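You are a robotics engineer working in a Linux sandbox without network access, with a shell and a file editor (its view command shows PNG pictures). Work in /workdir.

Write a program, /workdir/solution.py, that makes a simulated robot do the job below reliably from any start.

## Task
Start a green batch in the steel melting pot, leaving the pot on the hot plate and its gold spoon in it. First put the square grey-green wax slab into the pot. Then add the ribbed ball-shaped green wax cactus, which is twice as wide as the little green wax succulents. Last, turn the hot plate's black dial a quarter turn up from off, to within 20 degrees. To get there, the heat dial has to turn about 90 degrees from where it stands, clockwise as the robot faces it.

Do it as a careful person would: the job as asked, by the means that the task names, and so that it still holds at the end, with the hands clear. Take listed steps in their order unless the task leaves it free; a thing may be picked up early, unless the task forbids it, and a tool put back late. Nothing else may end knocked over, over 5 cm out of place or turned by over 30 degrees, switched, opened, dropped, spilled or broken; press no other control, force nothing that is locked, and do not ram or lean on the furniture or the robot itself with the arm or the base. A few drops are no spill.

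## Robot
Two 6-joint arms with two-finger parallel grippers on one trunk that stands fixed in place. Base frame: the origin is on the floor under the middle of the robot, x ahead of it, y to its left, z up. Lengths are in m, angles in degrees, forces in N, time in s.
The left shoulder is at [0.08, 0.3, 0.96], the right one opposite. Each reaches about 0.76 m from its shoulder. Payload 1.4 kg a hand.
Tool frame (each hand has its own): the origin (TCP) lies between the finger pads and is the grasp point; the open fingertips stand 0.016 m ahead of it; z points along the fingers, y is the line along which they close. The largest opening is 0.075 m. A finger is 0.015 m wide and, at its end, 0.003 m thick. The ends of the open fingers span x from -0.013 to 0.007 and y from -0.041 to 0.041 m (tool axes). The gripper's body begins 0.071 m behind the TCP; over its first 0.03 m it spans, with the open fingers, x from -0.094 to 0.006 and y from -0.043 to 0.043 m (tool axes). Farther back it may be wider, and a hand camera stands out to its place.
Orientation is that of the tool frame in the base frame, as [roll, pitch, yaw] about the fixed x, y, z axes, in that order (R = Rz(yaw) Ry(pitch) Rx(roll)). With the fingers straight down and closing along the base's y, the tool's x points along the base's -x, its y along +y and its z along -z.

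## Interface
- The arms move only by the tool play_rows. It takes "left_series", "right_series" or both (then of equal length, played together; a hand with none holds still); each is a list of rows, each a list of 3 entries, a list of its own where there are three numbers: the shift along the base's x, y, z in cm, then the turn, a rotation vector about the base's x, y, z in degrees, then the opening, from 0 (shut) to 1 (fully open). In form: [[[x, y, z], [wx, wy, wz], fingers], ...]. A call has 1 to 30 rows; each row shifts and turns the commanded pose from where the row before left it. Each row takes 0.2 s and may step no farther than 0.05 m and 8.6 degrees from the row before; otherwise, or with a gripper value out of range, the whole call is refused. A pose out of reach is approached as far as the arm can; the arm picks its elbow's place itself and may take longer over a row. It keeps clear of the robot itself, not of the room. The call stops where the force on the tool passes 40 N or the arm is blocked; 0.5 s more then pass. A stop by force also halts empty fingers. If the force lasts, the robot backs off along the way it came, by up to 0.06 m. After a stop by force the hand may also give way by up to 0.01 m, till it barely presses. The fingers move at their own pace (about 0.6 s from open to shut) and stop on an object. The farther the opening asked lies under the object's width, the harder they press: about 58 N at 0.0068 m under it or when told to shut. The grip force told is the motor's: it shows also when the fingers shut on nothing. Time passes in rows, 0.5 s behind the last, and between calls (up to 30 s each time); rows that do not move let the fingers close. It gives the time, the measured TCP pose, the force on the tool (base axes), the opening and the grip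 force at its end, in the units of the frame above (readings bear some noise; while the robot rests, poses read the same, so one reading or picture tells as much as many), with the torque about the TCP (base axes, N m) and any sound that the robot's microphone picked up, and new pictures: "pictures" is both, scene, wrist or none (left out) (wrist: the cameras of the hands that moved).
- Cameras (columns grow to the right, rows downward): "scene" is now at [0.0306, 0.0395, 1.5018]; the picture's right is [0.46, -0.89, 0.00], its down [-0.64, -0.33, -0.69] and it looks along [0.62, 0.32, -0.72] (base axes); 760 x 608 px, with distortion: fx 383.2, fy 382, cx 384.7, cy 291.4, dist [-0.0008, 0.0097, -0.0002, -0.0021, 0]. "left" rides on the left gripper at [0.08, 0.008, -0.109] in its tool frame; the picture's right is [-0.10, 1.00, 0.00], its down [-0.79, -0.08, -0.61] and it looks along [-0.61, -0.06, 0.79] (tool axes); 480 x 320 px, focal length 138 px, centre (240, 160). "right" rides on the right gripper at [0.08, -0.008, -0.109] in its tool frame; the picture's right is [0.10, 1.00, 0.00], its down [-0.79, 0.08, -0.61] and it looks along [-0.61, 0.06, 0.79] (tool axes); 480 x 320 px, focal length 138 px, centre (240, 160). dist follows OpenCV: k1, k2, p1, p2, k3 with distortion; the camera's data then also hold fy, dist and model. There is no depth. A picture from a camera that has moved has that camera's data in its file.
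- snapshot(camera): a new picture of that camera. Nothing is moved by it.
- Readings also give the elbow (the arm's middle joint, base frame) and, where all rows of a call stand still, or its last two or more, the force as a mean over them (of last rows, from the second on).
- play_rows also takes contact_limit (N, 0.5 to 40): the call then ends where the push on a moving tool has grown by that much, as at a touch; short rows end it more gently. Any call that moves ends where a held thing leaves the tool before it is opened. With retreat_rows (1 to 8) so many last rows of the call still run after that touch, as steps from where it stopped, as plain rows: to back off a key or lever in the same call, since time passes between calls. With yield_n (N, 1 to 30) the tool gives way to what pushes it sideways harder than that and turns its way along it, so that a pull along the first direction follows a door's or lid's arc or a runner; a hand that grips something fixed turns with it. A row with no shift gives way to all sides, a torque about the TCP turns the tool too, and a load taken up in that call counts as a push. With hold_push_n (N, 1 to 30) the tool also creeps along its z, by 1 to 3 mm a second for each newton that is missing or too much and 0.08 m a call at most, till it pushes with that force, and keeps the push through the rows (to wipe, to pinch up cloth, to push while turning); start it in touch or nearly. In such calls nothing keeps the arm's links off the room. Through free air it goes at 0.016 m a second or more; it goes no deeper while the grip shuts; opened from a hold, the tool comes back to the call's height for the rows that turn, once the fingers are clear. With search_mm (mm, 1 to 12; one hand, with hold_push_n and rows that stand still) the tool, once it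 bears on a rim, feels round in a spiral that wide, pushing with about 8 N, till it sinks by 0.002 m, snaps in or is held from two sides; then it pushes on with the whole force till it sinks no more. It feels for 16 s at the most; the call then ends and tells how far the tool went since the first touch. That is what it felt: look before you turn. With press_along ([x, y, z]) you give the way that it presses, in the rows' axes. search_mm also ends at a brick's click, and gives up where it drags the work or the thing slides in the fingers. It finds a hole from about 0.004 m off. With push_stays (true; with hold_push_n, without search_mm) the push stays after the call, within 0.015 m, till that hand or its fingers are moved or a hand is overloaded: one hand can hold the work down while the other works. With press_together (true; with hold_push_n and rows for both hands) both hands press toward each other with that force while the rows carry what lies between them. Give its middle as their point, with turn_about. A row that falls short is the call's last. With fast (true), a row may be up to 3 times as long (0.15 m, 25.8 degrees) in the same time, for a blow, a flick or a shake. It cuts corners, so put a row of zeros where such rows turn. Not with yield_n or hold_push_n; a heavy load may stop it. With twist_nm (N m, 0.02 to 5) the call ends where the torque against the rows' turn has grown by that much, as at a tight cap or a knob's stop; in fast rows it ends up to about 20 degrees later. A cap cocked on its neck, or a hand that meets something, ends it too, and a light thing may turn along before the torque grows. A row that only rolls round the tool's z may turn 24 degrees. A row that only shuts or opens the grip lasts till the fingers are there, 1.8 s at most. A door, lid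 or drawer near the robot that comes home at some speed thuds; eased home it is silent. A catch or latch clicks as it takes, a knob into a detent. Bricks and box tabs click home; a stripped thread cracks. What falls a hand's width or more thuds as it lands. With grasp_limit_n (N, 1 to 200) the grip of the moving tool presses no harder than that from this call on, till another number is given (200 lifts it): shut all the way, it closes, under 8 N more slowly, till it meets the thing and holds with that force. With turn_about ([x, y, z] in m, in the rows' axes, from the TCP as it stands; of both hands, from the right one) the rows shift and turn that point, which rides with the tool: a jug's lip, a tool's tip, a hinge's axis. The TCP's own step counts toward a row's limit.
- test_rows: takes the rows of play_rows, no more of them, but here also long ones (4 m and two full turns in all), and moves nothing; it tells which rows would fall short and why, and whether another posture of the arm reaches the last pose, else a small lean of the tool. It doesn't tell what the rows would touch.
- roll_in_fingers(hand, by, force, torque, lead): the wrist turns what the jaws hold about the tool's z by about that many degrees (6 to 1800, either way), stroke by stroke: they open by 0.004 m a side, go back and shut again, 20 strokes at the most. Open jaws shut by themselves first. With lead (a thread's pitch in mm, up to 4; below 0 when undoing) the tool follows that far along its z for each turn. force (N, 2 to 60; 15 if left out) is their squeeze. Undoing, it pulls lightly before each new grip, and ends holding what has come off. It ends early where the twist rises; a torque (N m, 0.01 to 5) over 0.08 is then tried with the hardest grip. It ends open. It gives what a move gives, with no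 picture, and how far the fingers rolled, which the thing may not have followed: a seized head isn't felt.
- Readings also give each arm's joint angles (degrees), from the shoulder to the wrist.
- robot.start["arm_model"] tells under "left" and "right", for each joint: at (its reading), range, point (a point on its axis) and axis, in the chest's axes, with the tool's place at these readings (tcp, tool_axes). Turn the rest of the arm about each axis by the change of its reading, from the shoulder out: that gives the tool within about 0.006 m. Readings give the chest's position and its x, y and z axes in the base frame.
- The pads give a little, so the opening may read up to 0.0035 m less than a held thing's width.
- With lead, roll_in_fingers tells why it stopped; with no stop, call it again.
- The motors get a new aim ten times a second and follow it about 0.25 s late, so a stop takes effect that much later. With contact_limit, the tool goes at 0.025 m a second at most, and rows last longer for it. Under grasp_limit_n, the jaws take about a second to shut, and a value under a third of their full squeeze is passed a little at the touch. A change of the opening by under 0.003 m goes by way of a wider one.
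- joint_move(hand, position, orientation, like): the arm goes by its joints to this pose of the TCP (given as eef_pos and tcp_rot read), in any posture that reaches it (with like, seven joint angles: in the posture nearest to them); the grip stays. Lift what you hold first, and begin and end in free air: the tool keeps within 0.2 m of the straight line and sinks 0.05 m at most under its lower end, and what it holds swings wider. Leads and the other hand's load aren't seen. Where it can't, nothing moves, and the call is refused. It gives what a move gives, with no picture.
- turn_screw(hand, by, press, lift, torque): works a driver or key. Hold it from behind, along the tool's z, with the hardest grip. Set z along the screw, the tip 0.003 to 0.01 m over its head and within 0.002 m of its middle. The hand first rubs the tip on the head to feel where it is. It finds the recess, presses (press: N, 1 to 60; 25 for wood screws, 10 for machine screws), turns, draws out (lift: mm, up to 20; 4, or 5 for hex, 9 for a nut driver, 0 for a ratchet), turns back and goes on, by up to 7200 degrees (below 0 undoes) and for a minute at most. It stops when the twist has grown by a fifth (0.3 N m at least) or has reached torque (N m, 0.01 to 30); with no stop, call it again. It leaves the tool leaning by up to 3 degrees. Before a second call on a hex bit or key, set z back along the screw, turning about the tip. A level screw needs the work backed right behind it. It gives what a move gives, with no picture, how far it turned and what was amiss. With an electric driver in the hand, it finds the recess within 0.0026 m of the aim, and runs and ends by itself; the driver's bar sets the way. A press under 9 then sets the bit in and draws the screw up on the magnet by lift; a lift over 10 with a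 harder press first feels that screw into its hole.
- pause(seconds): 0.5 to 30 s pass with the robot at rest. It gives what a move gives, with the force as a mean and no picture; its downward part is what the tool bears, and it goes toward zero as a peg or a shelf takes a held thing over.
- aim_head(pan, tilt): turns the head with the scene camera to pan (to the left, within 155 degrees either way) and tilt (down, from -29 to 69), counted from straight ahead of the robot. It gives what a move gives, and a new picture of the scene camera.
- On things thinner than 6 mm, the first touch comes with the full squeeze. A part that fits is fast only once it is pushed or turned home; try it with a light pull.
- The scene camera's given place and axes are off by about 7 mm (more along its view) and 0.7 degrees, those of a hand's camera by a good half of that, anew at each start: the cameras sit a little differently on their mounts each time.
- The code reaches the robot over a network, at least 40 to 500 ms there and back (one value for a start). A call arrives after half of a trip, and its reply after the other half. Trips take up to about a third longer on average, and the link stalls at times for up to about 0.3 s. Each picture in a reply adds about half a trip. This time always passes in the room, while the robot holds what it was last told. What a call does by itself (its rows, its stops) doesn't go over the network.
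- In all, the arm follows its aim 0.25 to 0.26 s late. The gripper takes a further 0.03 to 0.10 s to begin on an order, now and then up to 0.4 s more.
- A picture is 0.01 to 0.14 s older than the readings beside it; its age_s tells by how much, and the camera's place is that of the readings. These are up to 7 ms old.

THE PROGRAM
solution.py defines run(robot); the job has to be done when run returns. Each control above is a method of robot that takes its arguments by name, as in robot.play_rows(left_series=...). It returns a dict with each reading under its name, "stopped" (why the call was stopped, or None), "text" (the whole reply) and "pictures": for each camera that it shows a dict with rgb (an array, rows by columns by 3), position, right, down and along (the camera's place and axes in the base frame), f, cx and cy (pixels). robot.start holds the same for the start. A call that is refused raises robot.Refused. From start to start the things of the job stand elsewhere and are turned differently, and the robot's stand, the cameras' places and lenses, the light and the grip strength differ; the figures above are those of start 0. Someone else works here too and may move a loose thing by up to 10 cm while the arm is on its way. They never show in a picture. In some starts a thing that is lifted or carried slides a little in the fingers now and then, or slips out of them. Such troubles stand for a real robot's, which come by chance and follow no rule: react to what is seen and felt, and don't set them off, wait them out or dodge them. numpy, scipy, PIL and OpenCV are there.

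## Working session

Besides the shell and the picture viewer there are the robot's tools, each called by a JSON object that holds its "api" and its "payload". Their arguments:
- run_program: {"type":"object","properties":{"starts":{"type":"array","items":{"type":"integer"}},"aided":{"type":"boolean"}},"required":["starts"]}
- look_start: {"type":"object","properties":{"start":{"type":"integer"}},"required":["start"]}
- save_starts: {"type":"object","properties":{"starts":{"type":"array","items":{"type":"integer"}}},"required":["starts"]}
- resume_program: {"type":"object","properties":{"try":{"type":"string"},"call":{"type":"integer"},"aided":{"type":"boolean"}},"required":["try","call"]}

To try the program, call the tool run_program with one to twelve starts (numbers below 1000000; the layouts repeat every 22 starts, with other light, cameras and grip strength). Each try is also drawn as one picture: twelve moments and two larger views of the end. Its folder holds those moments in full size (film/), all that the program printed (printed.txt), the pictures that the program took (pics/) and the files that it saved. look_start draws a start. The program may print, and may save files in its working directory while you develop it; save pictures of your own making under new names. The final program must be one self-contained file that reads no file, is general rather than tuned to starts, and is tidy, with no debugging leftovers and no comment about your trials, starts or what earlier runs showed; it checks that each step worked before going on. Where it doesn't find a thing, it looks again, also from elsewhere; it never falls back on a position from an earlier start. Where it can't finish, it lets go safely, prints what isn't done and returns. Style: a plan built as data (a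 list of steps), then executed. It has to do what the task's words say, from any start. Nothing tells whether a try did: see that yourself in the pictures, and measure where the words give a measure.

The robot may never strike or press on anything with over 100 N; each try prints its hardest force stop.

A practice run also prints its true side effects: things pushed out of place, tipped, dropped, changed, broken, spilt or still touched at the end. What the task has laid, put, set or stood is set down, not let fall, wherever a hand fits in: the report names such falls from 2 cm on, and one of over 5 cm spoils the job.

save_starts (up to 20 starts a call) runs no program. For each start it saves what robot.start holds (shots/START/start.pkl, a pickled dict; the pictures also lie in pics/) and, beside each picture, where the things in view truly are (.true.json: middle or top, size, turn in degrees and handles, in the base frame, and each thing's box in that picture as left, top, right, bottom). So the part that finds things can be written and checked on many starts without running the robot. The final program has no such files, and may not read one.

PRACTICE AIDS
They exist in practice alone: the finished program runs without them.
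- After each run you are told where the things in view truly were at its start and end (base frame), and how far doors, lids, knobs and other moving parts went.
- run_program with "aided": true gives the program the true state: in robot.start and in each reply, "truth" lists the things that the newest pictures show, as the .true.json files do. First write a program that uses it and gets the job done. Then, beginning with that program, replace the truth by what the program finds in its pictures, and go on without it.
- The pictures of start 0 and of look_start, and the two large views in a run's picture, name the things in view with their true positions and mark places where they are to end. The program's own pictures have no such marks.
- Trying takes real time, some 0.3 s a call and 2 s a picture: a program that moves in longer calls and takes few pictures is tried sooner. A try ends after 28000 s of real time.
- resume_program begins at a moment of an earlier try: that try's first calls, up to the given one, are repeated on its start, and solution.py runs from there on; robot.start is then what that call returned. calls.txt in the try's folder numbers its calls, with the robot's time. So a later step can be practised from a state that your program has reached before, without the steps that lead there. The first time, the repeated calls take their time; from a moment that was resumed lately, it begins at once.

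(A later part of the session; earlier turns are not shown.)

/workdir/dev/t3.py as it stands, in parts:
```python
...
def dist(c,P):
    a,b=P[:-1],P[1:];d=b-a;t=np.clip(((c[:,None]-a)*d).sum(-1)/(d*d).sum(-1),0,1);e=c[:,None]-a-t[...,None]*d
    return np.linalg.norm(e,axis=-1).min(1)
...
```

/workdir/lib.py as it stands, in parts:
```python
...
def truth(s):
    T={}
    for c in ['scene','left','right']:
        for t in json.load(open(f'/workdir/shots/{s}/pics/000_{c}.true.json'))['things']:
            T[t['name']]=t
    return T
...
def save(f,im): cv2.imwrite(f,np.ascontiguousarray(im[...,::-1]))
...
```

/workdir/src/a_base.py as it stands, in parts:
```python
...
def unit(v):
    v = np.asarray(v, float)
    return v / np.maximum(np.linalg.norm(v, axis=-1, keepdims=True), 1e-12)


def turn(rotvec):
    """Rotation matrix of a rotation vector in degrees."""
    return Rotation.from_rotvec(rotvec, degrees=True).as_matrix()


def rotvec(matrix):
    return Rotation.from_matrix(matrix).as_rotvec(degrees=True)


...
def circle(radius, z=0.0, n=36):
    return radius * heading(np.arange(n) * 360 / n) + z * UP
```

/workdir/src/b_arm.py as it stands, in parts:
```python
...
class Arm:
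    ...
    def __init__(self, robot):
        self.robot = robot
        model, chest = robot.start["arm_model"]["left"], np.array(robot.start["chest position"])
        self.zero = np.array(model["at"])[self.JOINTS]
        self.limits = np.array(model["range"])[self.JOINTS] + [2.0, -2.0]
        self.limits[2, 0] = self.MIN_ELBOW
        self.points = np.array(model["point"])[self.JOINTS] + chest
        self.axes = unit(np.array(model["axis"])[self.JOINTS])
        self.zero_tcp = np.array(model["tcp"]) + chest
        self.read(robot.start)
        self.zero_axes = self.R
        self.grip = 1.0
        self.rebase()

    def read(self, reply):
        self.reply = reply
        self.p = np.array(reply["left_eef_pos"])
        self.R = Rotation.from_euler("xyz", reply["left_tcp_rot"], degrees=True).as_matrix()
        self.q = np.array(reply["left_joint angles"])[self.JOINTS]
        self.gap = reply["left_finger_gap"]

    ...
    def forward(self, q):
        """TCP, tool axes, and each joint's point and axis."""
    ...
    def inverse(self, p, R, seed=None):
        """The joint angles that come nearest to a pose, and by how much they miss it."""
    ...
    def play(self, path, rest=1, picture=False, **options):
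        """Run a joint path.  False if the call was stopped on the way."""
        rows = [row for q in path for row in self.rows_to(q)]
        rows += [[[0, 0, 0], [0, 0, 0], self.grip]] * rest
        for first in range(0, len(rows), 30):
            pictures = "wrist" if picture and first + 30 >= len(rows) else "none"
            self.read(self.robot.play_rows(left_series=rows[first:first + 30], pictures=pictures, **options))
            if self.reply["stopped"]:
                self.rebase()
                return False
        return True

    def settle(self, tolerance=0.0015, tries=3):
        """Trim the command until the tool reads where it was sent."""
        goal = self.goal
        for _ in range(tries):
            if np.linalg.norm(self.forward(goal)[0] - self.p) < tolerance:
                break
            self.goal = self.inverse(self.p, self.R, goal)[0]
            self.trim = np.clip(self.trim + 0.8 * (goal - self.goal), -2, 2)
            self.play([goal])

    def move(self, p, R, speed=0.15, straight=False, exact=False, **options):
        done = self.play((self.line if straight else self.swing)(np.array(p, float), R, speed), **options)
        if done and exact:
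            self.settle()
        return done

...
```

View /tmp/a.png

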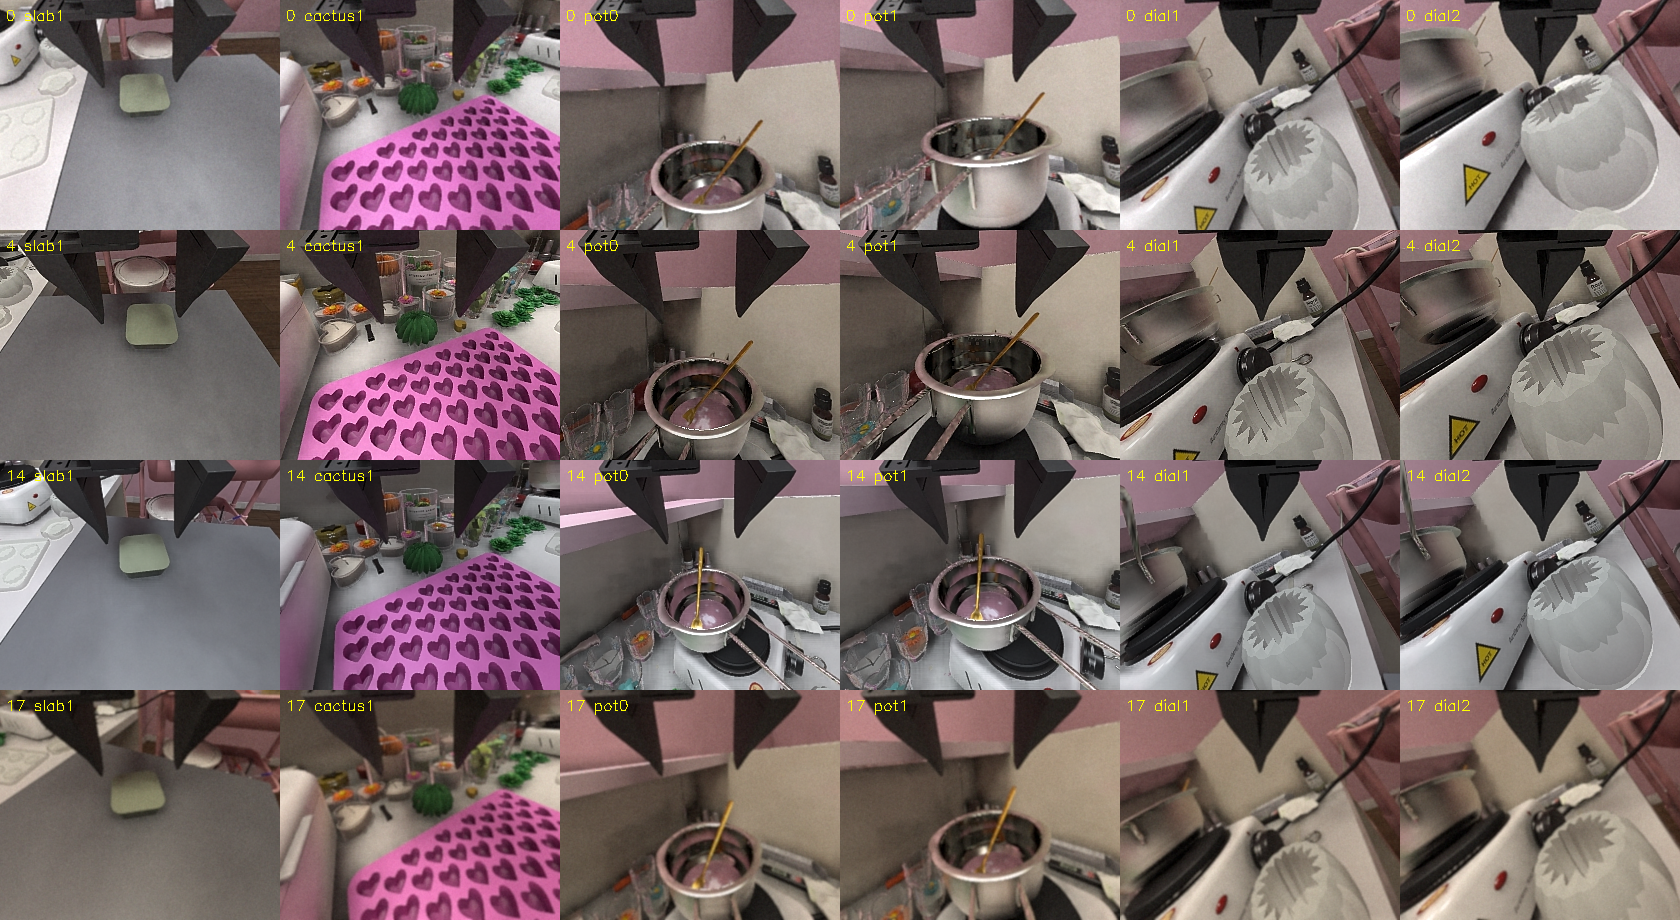

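```bash
cd /workdir; python - <<'E'
s=open('src/b_arm.py').read()
a=s.index('    def settle');b=s.index('    def move(')
s=s[:a]+'''    def settle(self, tolerance=0.002, tries=4):
        """Trim the command until the tool reads where it was sent."""
        for _ in range(tries):
            if np.linalg.norm(self.forward(self.goal)[0] - self.p) < tolerance:
                break
            short = self.goal - self.inverse(self.p, self.R, self.goal)[0]
            self.lead = np.clip(self.lead + short, -self.FRICTION, self.FRICTION)
            self.trim = np.clip(self.trim + 0.7 * short, -2, 2)
            self.play([self.goal])

'''+s[b:]
open('src/b_arm.py','w').write(s)
E
cat > src/c_view.py <<'E'
# ---------------------------------------------------------------- pictures

class View:
    """A picture with the pose and lens of the camera that took it."""

    def __init__(self, picture):
        self.rgb = np.asarray(picture["rgb"], np.float32)
        self.grey = self.rgb.mean(2)
        self.pos = np.array(picture["position"], float)
        axes = np.stack([picture["right"], picture["down"], picture["along"]], 1)
        self.R = Rotation.from_matrix(axes).as_matrix()
        self.K = np.array([[picture["f"], 0, picture["cx"] - 0.5],
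                           [0, picture.get("fy", picture["f"]), picture["cy"] - 0.5], [0, 0, 1]])
        self.dist = np.array(picture.get("dist", np.zeros(5)), float)
        self.hidden = np.zeros(self.grey.shape, np.uint8)   # pixels covered by the hand

    def project(self, points):
        c = (np.asarray(points, float) - self.pos) @ self.R
        x, y = np.moveaxis(c[..., :2] / np.maximum(c[..., 2:], 1e-3), -1, 0)
        if self.dist.any():
            k1, k2, p1, p2, k3 = self.dist
            r = np.minimum(x * x + y * y, 3)
            g = 1 + r * (k1 + r * (k2 + r * k3))
            x, y = x * g + 2 * p1 * x * y + p2 * (r + 2 * x * x), y * g + p1 * (r + 2 * y * y) + 2 * p2 * x * y
        return np.stack([self.K[0, 0] * x + self.K[0, 2], self.K[1, 1] * y + self.K[1, 2]], -1)

    def rays(self, pixels):
        xy = cv2.undistortPoints(np.array(pixels, float).reshape(-1, 1, 2), self.K, self.dist).reshape(-1, 2)
        return unit(np.c_[xy, np.ones(len(xy))] @ self.R.T)

    def on_level(self, pixels, z):
        """Where the pixels' rays meet the height z."""
        d = self.rays(pixels)
        return self.pos + d * ((z - self.pos[2]) / np.minimum(d[:, 2], -1e-3))[:, None]

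    def sees(self, pixels):
        h, w = self.grey.shape
        u, v = np.moveaxis(np.round(pixels).astype(int), -1, 0)
        inside = (u > 0) & (u < w - 1) & (v > 0) & (v < h - 1)
        return inside & (self.hidden[v.clip(0, h - 1), u.clip(0, w - 1)] == 0)

    def mask(self, points, grow=0):
        """The pixels covered by the convex hull of the points."""
        mask = np.zeros_like(self.hidden)
        cv2.fillConvexPoly(mask, cv2.convexHull(self.project(points).clip(-2000, 2000).round().astype(np.int32)), 1)
        return cv2.dilate(mask, np.ones((2 * grow + 1,) * 2, np.uint8))

    def swivel(self, rotation, pivot):
        self.pos, self.R = pivot + rotation @ (self.pos - pivot), rotation @ self.R


def sample(image, pixels):
    return ndimage.map_coordinates(image, [pixels[..., 1], pixels[..., 0]], order=1, mode="nearest")


def room_axes_error(view, yaw, span, ignore=None):
    """The small rotation that brings a picture's straight edges in line with the room's axes."""
    image = (255 * (view.grey / 255) ** 0.7).astype(np.uint8)
    found = cv2.createLineSegmentDetector(cv2.LSD_REFINE_STD, 0.8, 0.6, 1.2).detect(image)[0]
    ends = np.zeros((0, 2, 2)) if found is None else found.reshape(-1, 2, 2).astype(float)
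    length = np.linalg.norm(ends[:, 0] - ends[:, 1], axis=1)
    keep = (length > 14) & view.sees(ends.mean(1))
    if keep.sum() < 5:
        return np.eye(3)
    a, b, length = view.rays(ends[keep, 0]), view.rays(ends[keep, 1]), length[keep]
    normal, middle = unit(np.cross(a, b)), unit(a + b)
    if ignore is not None:
        keep = ~ignore(middle)
        normal, middle, length = normal[keep], middle[keep], length[keep]
    noise, span = np.radians(0.25) + 0.35 / length, np.array(span, float)

    def slant(w):
        axes = np.swapaxes(turn(w), -1, -2) @ turn([0, 0, yaw])
        return normal @ axes / np.sqrt(np.maximum(1 - (middle @ axes) ** 2, 0.05))

    grid = np.stack(np.meshgrid(*[np.arange(-s, s + 0.1) for s in span]), -1).reshape(-1, 3)
    support = np.exp(-0.5 * (np.abs(slant(grid)).min(-1) / (noise + 0.009)) ** 2) @ length / 40
    w = grid[np.argmax(support - 2 * ((grid / span) ** 2).sum(1))]
    for _ in range(3):
        off = np.abs(slant(w))
        rows = np.flatnonzero(off.min(1) < 3 * noise + 0.009)
        axis = off.argmin(1)[rows]
        w = least_squares(lambda w: np.r_[slant(w)[rows, axis] / noise[rows], 2 * w / span], w, loss="cauchy").x
    return turn(w)


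def hull_edges(view, points):
    """Index pairs that run round the outline of a convex body in the picture."""
    order = cv2.convexHull(view.project(points).astype(np.float32), returnPoints=False).ravel()
    return np.c_[order, np.roll(order, -1)]


def trace(view, image, ends, reach):
    """Look across projected edges for the steepest fall of the image from inside to outside.

    Gives, for places along the edges: the edge's index, the share along it, the outward
    normal, the pixel found and the steepness there."""
    span = ends[:, 1] - ends[:, 0]
    length = np.linalg.norm(span, axis=1)
    arc = np.arange(0.5, length.sum(), max(1.5, length.sum() / 200))
    edge = np.searchsorted(np.cumsum(length), arc)
    share = 1 - (np.cumsum(length)[edge] - arc) / length[edge]
    normal = unit(span[edge, ::-1] * [1, -1])
    start = ends[edge, 0] + share[:, None] * span[edge]
    steps = np.arange(-reach - 2, reach + 2.1, 0.5)
    pixels = start[:, None] + steps[:, None] * normal[:, None]
    fall = -ndimage.gaussian_filter1d(sample(image, pixels), 1.5, axis=1, order=1, mode="nearest")
    k = 4 + np.argmax((fall * np.exp(-0.5 * (steps / reach) ** 2))[:, 4:-4], 1)
    before, peak, after = (fall[np.arange(len(k)), k + i] for i in (-1, 0, 1))
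    offset = steps[k] + 0.5 * np.clip(0.5 * (after - before) / np.maximum(2 * peak - before - after, 1e-6), -1, 1)
    found = start + offset[:, None] * normal
    ok = view.sees(start) & view.sees(found) & (peak > 0)
    return edge[ok], share[ok], normal[ok], found[ok], peak[ok]


Fit = namedtuple("Fit", "x agreement")


def fit_outlines(parts, guess, spread, reaches=(6, 4, 2.5, 2), start=None):
    """Fit a model's parameters so that its edges lie on edges in pictures.

    Each part is (view, image, points(x), edges); edges=None takes the outline of a convex body.
    The agreement is the share of the visible edges that were found where the model has them."""
    guess, spread = np.array(guess, float), np.array(spread, float)
    x = guess if start is None else np.array(start, float)
    for reach in reaches:
        traced = []
        for view, image, points, edges in parts:
            edges = hull_edges(view, points(x)) if edges is None else edges
            edge, share, normal, found, peak = trace(view, image, view.project(points(x))[edges], reach)
            if len(edge):
                weight = np.minimum(peak / np.percentile(peak, 60), 1)
                traced.append((view, points, edges[edge], share[:, None], normal, found, weight))
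        if sum(len(t[2]) for t in traced) < 12:
            return Fit(x, 0.0)
        weights = np.concatenate([t[-1] for t in traced])

        def misses(x):
            out = []
            for view, points, pairs, share, normal, found, _ in traced:
                ends = view.project(points(x))[pairs]
                out.append(((ends[:, 0] * (1 - share) + ends[:, 1] * share - found) * normal).sum(1))
            return np.concatenate(out)

        def residuals(x):
            miss, soft = misses(x), reach / 4
            robust = np.sign(miss) * soft * np.sqrt(np.log1p((miss / soft) ** 2))
            return np.r_[weights * robust, (x - guess) / spread]

        x = least_squares(residuals, x, x_scale=spread, max_nfev=12).x
    return Fit(x, float(np.mean((np.abs(misses(x)) < 1) & (weights > 0.25))))


E
cat > src/d_hand.py <<'E'
# ---------------------------------------------------------------- the hand and its camera

TIP = 0.016          # how far the fingertips stand ahead of the TCP
UNDERSIDE = 0.007    # tool x of the fingers' straight edge, on the camera's side
FINGER = np.array([  # a finger's outline as the hand camera sees it; y counts from its pad
    [UNDERSIDE, 0.0224, -0.0602], [UNDERSIDE, 0.0217, -0.0476], [UNDERSIDE, 0.0057, -0.0099],
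    [UNDERSIDE, 0.0009, TIP], [UNDERSIDE, 0.0, TIP], [-0.0054, 0.0, TIP], [-0.0476, 0.0021, -0.03]])


def finger_outlines(gap):
    one = FINGER + [0, gap / 2, 0]
    return np.vstack([one, one * [1, -1, 1]])


def calibrate_mount(shots):
    """The hand camera's true place on the hand, from the outline of the fingers.

    shots are (picture, TCP, tool axes, gap), taken against a plain wall."""
    parts = []
    for picture, p, R, gap in shots:
        view = View(picture)
        view.pos, view.R = R.T @ (view.pos - p), R.T @ view.R
        chain = np.arange(6 if gap > 0.03 else 4)
        edges = np.vstack([np.c_[chain, chain + 1], np.c_[chain + 8, chain + 7]])

        def points(x, gap=gap, eye=view.pos):
            return eye + (finger_outlines(gap) - eye - x[:3]) @ turn(x[3:])

        parts.append((view, -view.grey, points, edges))
    fit = fit_outlines(parts, np.zeros(6), [0.004, 0.004, 0.006, 0.4, 0.4, 0.4], reaches=(14, 8, 5, 3, 2))
    return view.pos + fit.x[:3], turn(fit.x[3:]) @ view.R, fit


E
cat > dev/off.py <<'E'
import sys,glob,pickle;sys.path.insert(0,'/workdir')
for f in sorted(glob.glob('/workdir/src/[a-y]_*.py')): exec(compile(open(f).read(),f,'exec'))
from lib import truth,start,grid,save,bowl
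np.set_printoptions(suppress=True,linewidth=200,precision=4)
def hp(o): return np.array(o['left_eef_pos']),Rotation.from_euler('xyz',o['left_tcp_rot'],degrees=True).as_matrix()
def shot(o): return (o['pictures']['left'],*hp(o),o['left_finger_gap'])
def load(n,s): return pickle.load(open(f'/workdir/runs/{n:03d}_start{s}/log.pkl','rb'))
def show(v,curves,c=None,half=60,k=3,flip=True,txt='',img=None,cols=[(0,255,255),(255,0,0),(255,255,0)]):
    uv=v.project(np.vstack(curves)).mean(0) if c is None else v.project(c)
    M=np.array([[k,0,k*(half-uv[0])],[0,k,k*(half-uv[1])]],float)
    im=cv2.warpAffine((v.rgb if img is None else img).clip(0,255).astype(np.uint8),M,(int(2*half*k),)*2,flags=cv2.INTER_CUBIC)
    for i,cu in enumerate(curves):
        for p in v.project(cu): cv2.circle(im,tuple(((p*k+M[:,2])*16).astype(int)),10,cols[i%len(cols)],-1,cv2.LINE_AA,4)
    if flip: im=np.ascontiguousarray(im[::-1,::-1])
    cv2.putText(im,txt,(4,14),0,.45,(255,255,0));return im
def dense(P,n=6): return np.vstack([np.linspace(a,b,n,endpoint=False) for a,b in zip(P[:-1],P[1:])])
def outline(v,P): e=hull_edges(v,P);return P[e[:,0]]
E
cat > /tmp/v.py <<'E'
exec(open('dev/off.py').read())
M=[]
for s in (0,4,14,17):
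    L=load(9,s);c,R,f=calibrate_mount([shot(L['open']),shot(L['shut'])]);print(s,(f.x*[1e3,1e3,1e3,1,1,1]).round(1),f.agreement)
for s in range(24):
    c,R,f=calibrate_mount([shot(start(s))]);print(s,(f.x*[1e3,1e3,1e3,1,1,1]).round(1),round(f.agreement,2));M.append(f.x*[1e3,1e3,1e3,1,1,1])
print(np.mean(M,0),np.std(M,0))
E
time python /tmp/v.py
```

```text
0 [ 1.4 -2.2  3.4  0.5 -0.1  0.5] 0.5463917525773195
4 [-4.9  0.8 -8.7 -0.  -0.2 -0.2] 0.5454545454545454
14 [ 3.8  3.  -0.4  0.6 -0.1 -0.2] 0.5454545454545454
17 [ -0.5  -0.  -11.7  -0.3   0.1  -0.2] 0.4827586206896552
0 [-4.6  6.3 -4.1 -0.1 -0.1 -0.1] 0.21
1 [-9.6  3.4 -0.2 -0.  -0.2 -0.1] 0.31
2 [-6.3 -0.1 -1.8  0.5 -0.1 -0.3] 0.35
3 [-5.7  1.6 -3.7 -0.5 -0.   0.1] 0.25
4 [ -2.2   1.8 -16.1  -0.3  -0.1   0.1] 0.32
5 [ -3.    1.4 -14.   -0.1  -0.1  -0.1] 0.27
6 [-2.  -2.1 -4.9  0.2  0.  -0.1] 0.44
7 [ -9.3   1.8 -13.8   0.1  -0.4  -0.1] 0.29
8 [ -6.8   4.6 -33.1  -0.2  -0.4  -0. ] 0.33
9 [-3.9  0.7 -4.4 -0.1 -0.1 -0.1] 0.28
10 [ -5.6   1.6 -16.2  -0.2  -0.2   0.1] 0.39
11 [ -4.8   2.4 -10.8  -0.1  -0.1  -0.1] 0.34
12 [-10.    5.6  -3.3  -0.   -0.2  -0.2] 0.25
13 [ -0.6   1.  -20.3  -0.1  -0.1   0.1] 0.48
14 [  1.6   3.2 -20.8  -0.2  -0.2  -0.1] 0.31
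15 [-16.3   4.8   5.3  -0.3   0.   -0.2] 0.26
16 [  1.2   5.9 -15.7  -0.1  -0.1  -0.2] 0.33
17 [-11.1  -2.1  17.7  -0.1  -0.1   0.1] 0.3
18 [  2.5   1.8 -20.3   0.2  -0.1  -0.1] 0.38
19 [ 0.5 -9.2 -1.9  0.1 -0.1  0.2] 0.24
20 [ -1.4  -3.6 -24.5   0.1  -0.3   0.1] 0.42
21 [ -2.8   2.  -15.7  -0.3   0.    0.1] 0.43
22 [ 3.  -9.1 -2.8  0.2  0.   0.2] 0.29
23 [-2.8  5.4 -9.   0.1 -0.1 -0.2] 0.42
[-4.1729  1.2004 -9.7625 -0.05   -0.1204 -0.0299] [ 4.6302  3.9922 10.6108  0.2148  0.1139  0.1312]
real	0m3.160s
user	0m3.016s
sys	0m0.140s
```

```bash
cd /workdir; ls src; cat > /tmp/v.py <<'E'
exec(open('dev/off.py').read())
ims=[]
for s in (0,4,17):
    L=load(9,s);c,Rm,f=calibrate_mount([shot(L['open']),shot(L['shut'])])
    for k in ('open','shut'):
        pic,p,R,gap=shot(L[k]);v=View(pic);v.pos=c;v.R=Rm;P=finger_outlines(gap)
        print(s,k,gap)
        im=show(v,[dense(P[:7]),dense(P[7:])],c=[0,0,-.02],half=115,k=2.4)
        ims.append(im[130:430])
        if s==0:
            chain=np.arange(6);edges=np.vstack([np.c_[chain, chain + 1], np.c_[chain + 8, chain + 7]])
            e,sh,n,fo,pk=trace(v,-v.grey,v.project(P)[edges],2)
            print([(i,int((e==i).sum()),round(float(np.median(pk[e==i])),1)) for i in np.unique(e)])
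save('/tmp/a.png',grid(ims,2))
E
time python /tmp/v.py
```

```text
a_base.py
b_arm.py
c_view.py
d_hand.py
0 open 0.075
[(np.int64(0), 14, 1.0), (np.int64(1), 32, 0.9), (np.int64(2), 11, 1.0), (np.int64(3), 1, 0.6), (np.int64(4), 5, 21.0), (np.int64(5), 28, 0.4), (np.int64(6), 12, 0.6), (np.int64(7), 30, 0.8), (np.int64(8), 12, 3.3), (np.int64(10), 4, 0.3), (np.int64(11), 36, 0.8)]
0 shut 0.0
[(np.int64(0), 12, 1.3), (np.int64(1), 28, 1.0), (np.int64(2), 11, 1.0), (np.int64(4), 7, 25.6), (np.int64(5), 39, 0.7), (np.int64(6), 12, 0.5), (np.int64(7), 28, 0.5), (np.int64(8), 10, 5.0), (np.int64(9), 1, 1.2), (np.int64(10), 4, 1.0), (np.int64(11), 39, 0.4)]
4 open 0.0751
4 shut 0.0
17 open 0.0749
17 shut 0.0
real	0m2.294s
user	0m1.551s
sys	0m0.221s
```

View /tmp/a.png

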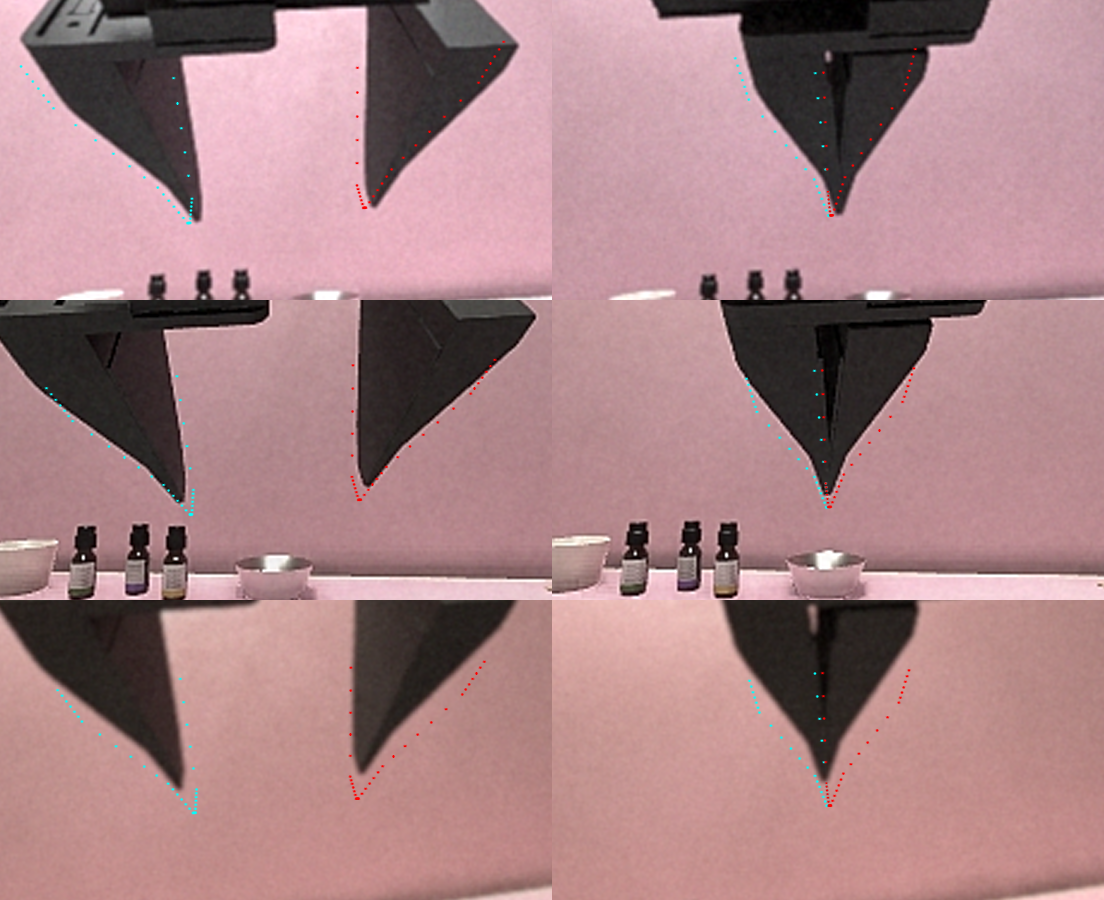

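```bash
cd /workdir; sed -i 's/np.vstack(\[np.c_\[chain, chain + 1\], np.c_\[chain + 8, chain + 7\]\])/np.vstack([np.c_[chain + 1, chain], np.c_[chain + 7, chain + 8]])/' src/d_hand.py; cat > /tmp/v.py <<'E'
exec(open('dev/off.py').read())
M=[]
for s in (0,4,14,17):
    L=load(9,s);c,R,f=calibrate_mount([shot(L['open']),shot(L['shut'])]);print(s,(f.x*[1e3,1e3,1e3,1,1,1]).round(1),f.agreement)
for s in range(24):
    c,R,f=calibrate_mount([shot(start(s))]);M.append(f.x*[1e3,1e3,1e3,1,1,1])
    if s in(0,4,14,17) or f.agreement<.7: print(s,(f.x*[1e3,1e3,1e3,1,1,1]).round(1),round(f.agreement,2))
print(np.mean(M,0),np.std(M,0),np.abs(M).max(0))
E
time python /tmp/v.py
```

```text
0 [ 1.4 -0.5  2.5 -0.1 -0.2 -0.2] 0.9375
4 [-7.2  0.2  5.3  0.  -0.2 -0.2] 0.9029126213592233
14 [ 6.3  2.4  1.1 -0.2 -0.1 -0.2] 0.9136212624584718
17 [ 0.  -1.1  8.3 -0.  -0.1  0.1] 0.9424920127795527
0 [ 2.2 -0.8  1.1 -0.1  0.  -0.2] 0.83
4 [-6.7  0.   4.4  0.1 -0.2 -0. ] 0.81
14 [ 7.   2.4  0.3 -0.1 -0.1  0.1] 0.83
17 [ 0.1 -0.7  7.3  0.1  0.1 -0. ] 0.87
[-0.7178  0.3913  1.6907 -0.0111 -0.0465 -0.0312] [3.7975 2.7762 4.0093 0.1397 0.0724 0.1086] [7.8431 9.2057 8.9229 0.3516 0.1922 0.261 ]
real	0m2.563s
user	0m2.426s
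sys	0m0.233s
```

```bash
cd /workdir; cat > /tmp/v.py <<'E'
exec(open('dev/off.py').read())
def col(v,P,r=2):
    u,w=v.project(P).round().astype(int);m=v.rgb[w-r:w+r+1,u-r:u+r+1].reshape(-1,3).mean(0)+4
    return f"{m.mean():4.0f} {np.log(m[1]/m[0]):5.2f} {np.log(m[1]/m[2]):5.2f}"
A=turn([0,0,45])
for s in range(0,24,2):
    v=View(start(s)['pictures']['scene']);T=truth(s);c=np.array(T['grey-green wax slab']['centre'])+[0,0,.01];pv=np.array(T['heat dial']['pivot'])*[1,1,0]+[0,0,.75]
    print(s,'slab',col(v,c),'| table',col(v,c+A@[0,.06,-.02]),'| desk',col(v,pv+A@[-.07,-.03,0]),'| daisy',col(v,pv+A@[-.014,.172,.01]))
for s in (0,4,14,17):
    L=load(9,s);T=L['T'];c=np.array(T['grey-green wax slab']['centre'])+[0,0,.01];k=np.array(T['green wax cactus']['centre'])+[0,0,.005]
    v=View(L['slab0']['pictures']['left']);print(s,'wrist slab',col(v,c),'| table',col(v,c+A@[0,.07,-.02]),'| cactus',col(View(L['cactus1']['pictures']['left']),k,5),'| scene cactus',col(View(L['scene']['pictures']['scene']),k,3))
ims=[]
for s in (0,4,14,17):
    L=load(9,s);T=L['T'];c=np.array(T['grey-green wax slab']['centre']);k=np.array(T['green wax cactus']['centre']);pv=np.array(T['heat dial']['pivot'])
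    ims+=[show(View(L['slab1']['pictures']['left']),[],c,40,3.5),show(View(L['cactus1']['pictures']['left']),[],k,40,3.5),show(View(L['scene']['pictures']['scene']),[],pv+A@[.05,.03,.04],56,2.5,flip=False),show(View(L['dial0']['pictures']['left']),[],pv+A@[.02,.03,.0],70,2),show(View(L['dial1']['pictures']['left']),[],pv,28,5)]
save('/tmp/a.png',grid(ims,5))
E
time python /tmp/v.py
```

```text
0 slab  141  0.05  0.11 | table  112  0.01 -0.06 | desk  206  0.01 -0.03 | daisy  195  0.01 -0.00
2 slab  127 -0.01  0.19 | table  104 -0.05 -0.00 | desk  195 -0.06  0.03 | daisy  176 -0.06  0.05
4 slab  146  0.03  0.19 | table  123 -0.02  0.01 | desk  205 -0.02  0.05 | daisy  194 -0.01  0.06
6 slab  132  0.03  0.16 | table  109 -0.01 -0.02 | desk  212 -0.01  0.02 | daisy  203 -0.01  0.03
8 slab  135  0.03  0.17 | table  108 -0.01 -0.00 | desk  191 -0.02  0.03 | daisy  178 -0.02  0.05
10 slab  131 -0.02  0.18 | table   99 -0.07  0.00 | desk  207 -0.07  0.03 | daisy  186 -0.06  0.06
12 slab  165  0.02  0.14 | table  130 -0.02 -0.01 | desk  248 -0.01  0.00 | daisy  238 -0.00  0.03
14 slab  137  0.05  0.13 | table  114  0.01 -0.05 | desk  216  0.00 -0.01 | daisy  201  0.01  0.01
16 slab  128  0.01  0.16 | table  105 -0.02 -0.01 | desk  162 -0.04  0.02 | daisy  182 -0.03  0.04
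18 slab  163  0.03  0.15 | table  132 -0.01 -0.02 | desk  236 -0.01  0.02 | daisy  225 -0.01  0.04
20 slab  127  0.01  0.11 | table  113 -0.02 -0.06 | desk  207 -0.03 -0.02 | daisy  193 -0.03 -0.00
22 slab  189 -0.00  0.17 | table  147 -0.05  0.01 | desk  258  0.00  0.01 | daisy  254 -0.00  0.05
0 wrist slab  150  0.02  0.14 | table  157 -0.00 -0.03 | cactus   57  0.58  0.53 | scene cactus   90  0.57  0.46
4 wrist slab  127  0.01  0.19 | table  122 -0.02  0.01 | cactus   57  0.55  0.56 | scene cactus   74  0.58  0.57
14 wrist slab  132  0.06  0.12 | table  127  0.02 -0.05 | cactus   44  0.61  0.50 | scene cactus  103  0.50  0.41
17 wrist slab  133 -0.02  0.25 | table  124 -0.07  0.06 | cactus   54  0.26  0.45 | scene cactus  105  0.54  0.58
real	0m1.403s
user	0m1.393s
sys	0m0.166s
```

View /tmp/a.png

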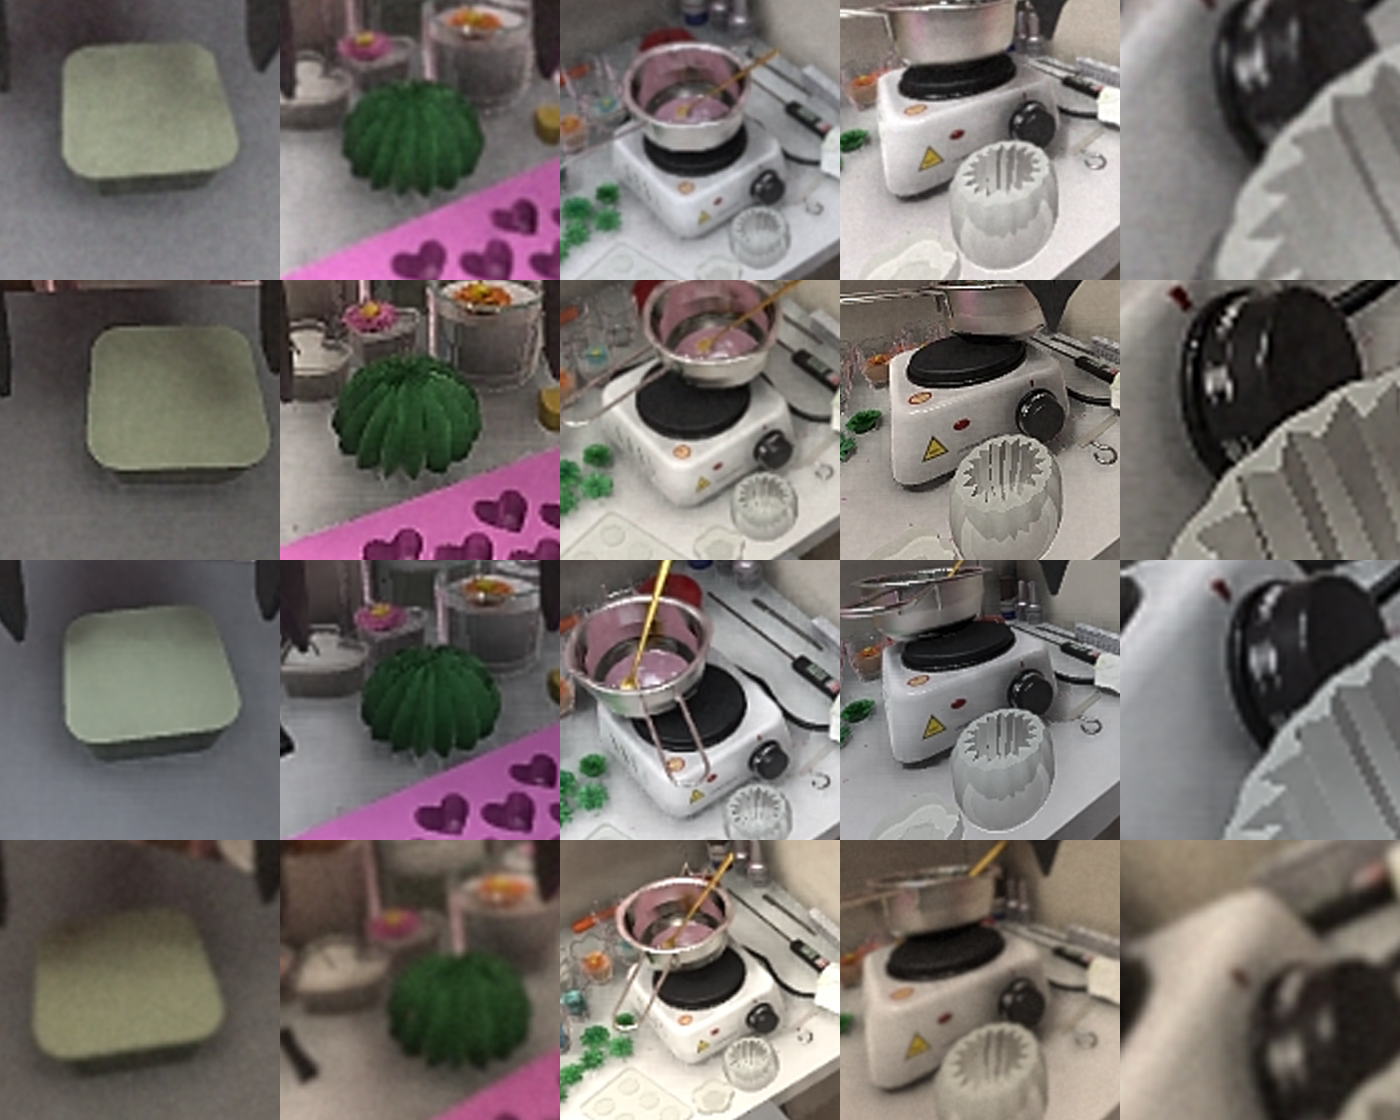

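```bash
cd /workdir; python - <<'E'
s=open('src/d_hand.py').read()
s=s.replace("    return view.pos + fit.x[:3], turn(fit.x[3:]) @ view.R, fit\n","""    if fit.agreement < 0.6:
        return None
    return view.pos + fit.x[:3], turn(fit.x[3:]) @ view.R


def hand_view(shot, mount, desk):
    \"\"\"The hand camera's view, with the hand masked and its true orientation taken from the room.\"\"\"
    picture, p, R, gap = shot
    view = View(picture)
    view.pos, view.R = p + R @ mount[0], R @ mount[1]
    finger = np.vstack([FINGER, [[-0.094, 0.0, -0.06], [-0.094, 0.022, -0.06]]]) + [0, gap / 2, 0]
    plate = np.array([[x, y, z] for x in (0.008, -0.094) for y in (-0.047, 0.047) for z in (-0.06, -0.092)])
    motor = np.vstack([circle(0.032, z, 8) for z in (-0.092, -0.14)]) - [0.044, 0, 0]
    for part in (finger, finger * [1, -1, 1], plate, motor):
        view.hidden |= view.mask(p + part @ R.T, grow=2)
    error = room_axes_error(view, desk.yaw, (6, 6, 6), desk.beyond_side(view.pos))
    view.swivel(error, p)
    view.tcp, view.tool, view.error = p, error @ R, error
    return view


class Desk:
    \"\"\"The desk's frame: origin at the dial's pivot, x into the desk, y along it to the left.\"\"\"

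    def __init__(self, origin, yaw):
        self.origin, self.yaw, self.axes = np.array(origin, float), yaw, turn([0, 0, yaw])

    def to_base(self, points):
        return self.origin + np.asarray(points) @ self.axes.T

    def from_base(self, points):
        return (np.asarray(points) - self.origin) @ self.axes

    def beyond_side(self, eye):
        \"\"\"A test for rays that pass to the right of the desk, where things stand askew.\"\"\"
        corner = self.to_base([-0.12, -0.22, 0]) - eye
        return lambda rays: np.cross(corner, rays)[:, 2] < 0
""")
open('src/d_hand.py','w').write(s)
E
cat >> dev/off.py <<'E'
def mount_of(L): return calibrate_mount([shot(L['open']),shot(L['shut'])])
def desk_of(s): return Desk(truth(s%22)['heat dial']['pivot'],45)
E
cat > dev/ba.py <<'E'
exec(open('dev/off.py').read())
V=[]
for s in (0,4,14,17):
    L=load(9,s);m=mount_of(L);d=desk_of(s)
    for k in ('dial0','dial1','dial2'): V.append((s,k,hand_view(shot(L[k]),m,d),d))
L=load(5,1);m=calibrate_mount([shot(start(1))]);d=desk_of(1)
for k in (1,2,3,4,5,6,7,8): V.append((1,k,hand_view(shot(L[k]),m,d),d))
L=load(9,0)
for k in ('dial0','pot1'):
  for t in L[k]['truth']:
    if t['name'] in('electric hot plate','cactus mould','long gold spoon'): print(t)
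pickle.dump([(s,k,v.__dict__,d.origin) for s,k,v,d in V],open('/tmp/V.pkl','wb'))
LM=np.array([[0,.085,-.006],[.003,.055,.007],[.02,.08,.027],[.004,0,.022]])
ims=[]
for s,k,v,d in V:
    print(s,k,rotvec(v.error).round(1))
    ims.append(show(v,[d.to_base(LM),d.to_base(circle(.016,-.016)[:,[2,0,1]]),d.to_base(circle(.053,.038)+[.0785,.03,0])],d.to_base([0,.04,0]),90,1.6,txt=f'{s} {k}'))
save('/tmp/a.png',grid(ims,5))
E
time python dev/ba.py
```

```text
{'name': 'cactus mould', 'centre': [0.655, 0.106, 0.769], 'size': [0.061, 0.061, 0.038], 'yaw': -45.0, 'tilt': 0, 'foot_top_z': [0.75, 0.788]}
{'name': 'long gold spoon', 'centre': [0.771, 0.151, 0.864], 'size': [0.142, 0.016, 0.005], 'yaw': -86.0, 'tilt': 39, 'foot_top_z': [0.817, 0.91]}
{'name': 'electric hot plate', 'centre': [0.756, 0.186, 0.783], 'size': [0.142, 0.155, 0.066], 'yaw': -45.0, 'tilt': 0, 'foot_top_z': [0.75, 0.816]}
{'name': 'long gold spoon', 'centre': [0.771, 0.151, 0.864], 'size': [0.142, 0.016, 0.005], 'yaw': -86.0, 'tilt': 39, 'foot_top_z': [0.817, 0.91]}
{'name': 'electric hot plate', 'centre': [0.756, 0.186, 0.783], 'size': [0.142, 0.155, 0.066], 'yaw': -45.0, 'tilt': 0, 'foot_top_z': [0.75, 0.816]}
{'name': 'cactus mould', 'centre': [0.655, 0.106, 0.769], 'size': [0.061, 0.061, 0.038], 'yaw': -45.0, 'tilt': 0, 'foot_top_z': [0.75, 0.788]}
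0 dial0 [-0.4  1.8 -1.3]
0 dial1 [-0.2  1.5 -0.9]
0 dial2 [ 0.3  1.2 -1.4]
4 dial0 [-1.   1.5  3.1]
4 dial1 [-4.6 -0.5  1.9]
4 dial2 [-1.4  2.5  2.8]
14 dial0 [ 0.6 -1.  -0.8]
14 dial1 [ 0.4 -0.7 -0.1]
14 dial2 [ 1.1 -0.9 -0.6]
17 dial0 [ 0.7 -4.5 -2.6]
17 dial1 [ 1.1 -4.6 -1.5]
17 dial2 [ 0.8 -5.3 -1.2]
1 1 [-3.1 -3.6  1.3]
1 2 [-1.7 -1.2  1. ]
1 3 [-1.9 -1.7  0.6]
1 4 [-3.2 -4.7  0.8]
1 5 [-1.2 -0.6  0.8]
1 6 [-1.7 -0.8  0.8]
1 7 [-0.7 -0.9 -0.1]
1 8 [-1.3 -0.7  1.7]
real	0m3.055s
user	0m2.752s
sys	0m0.475s
```

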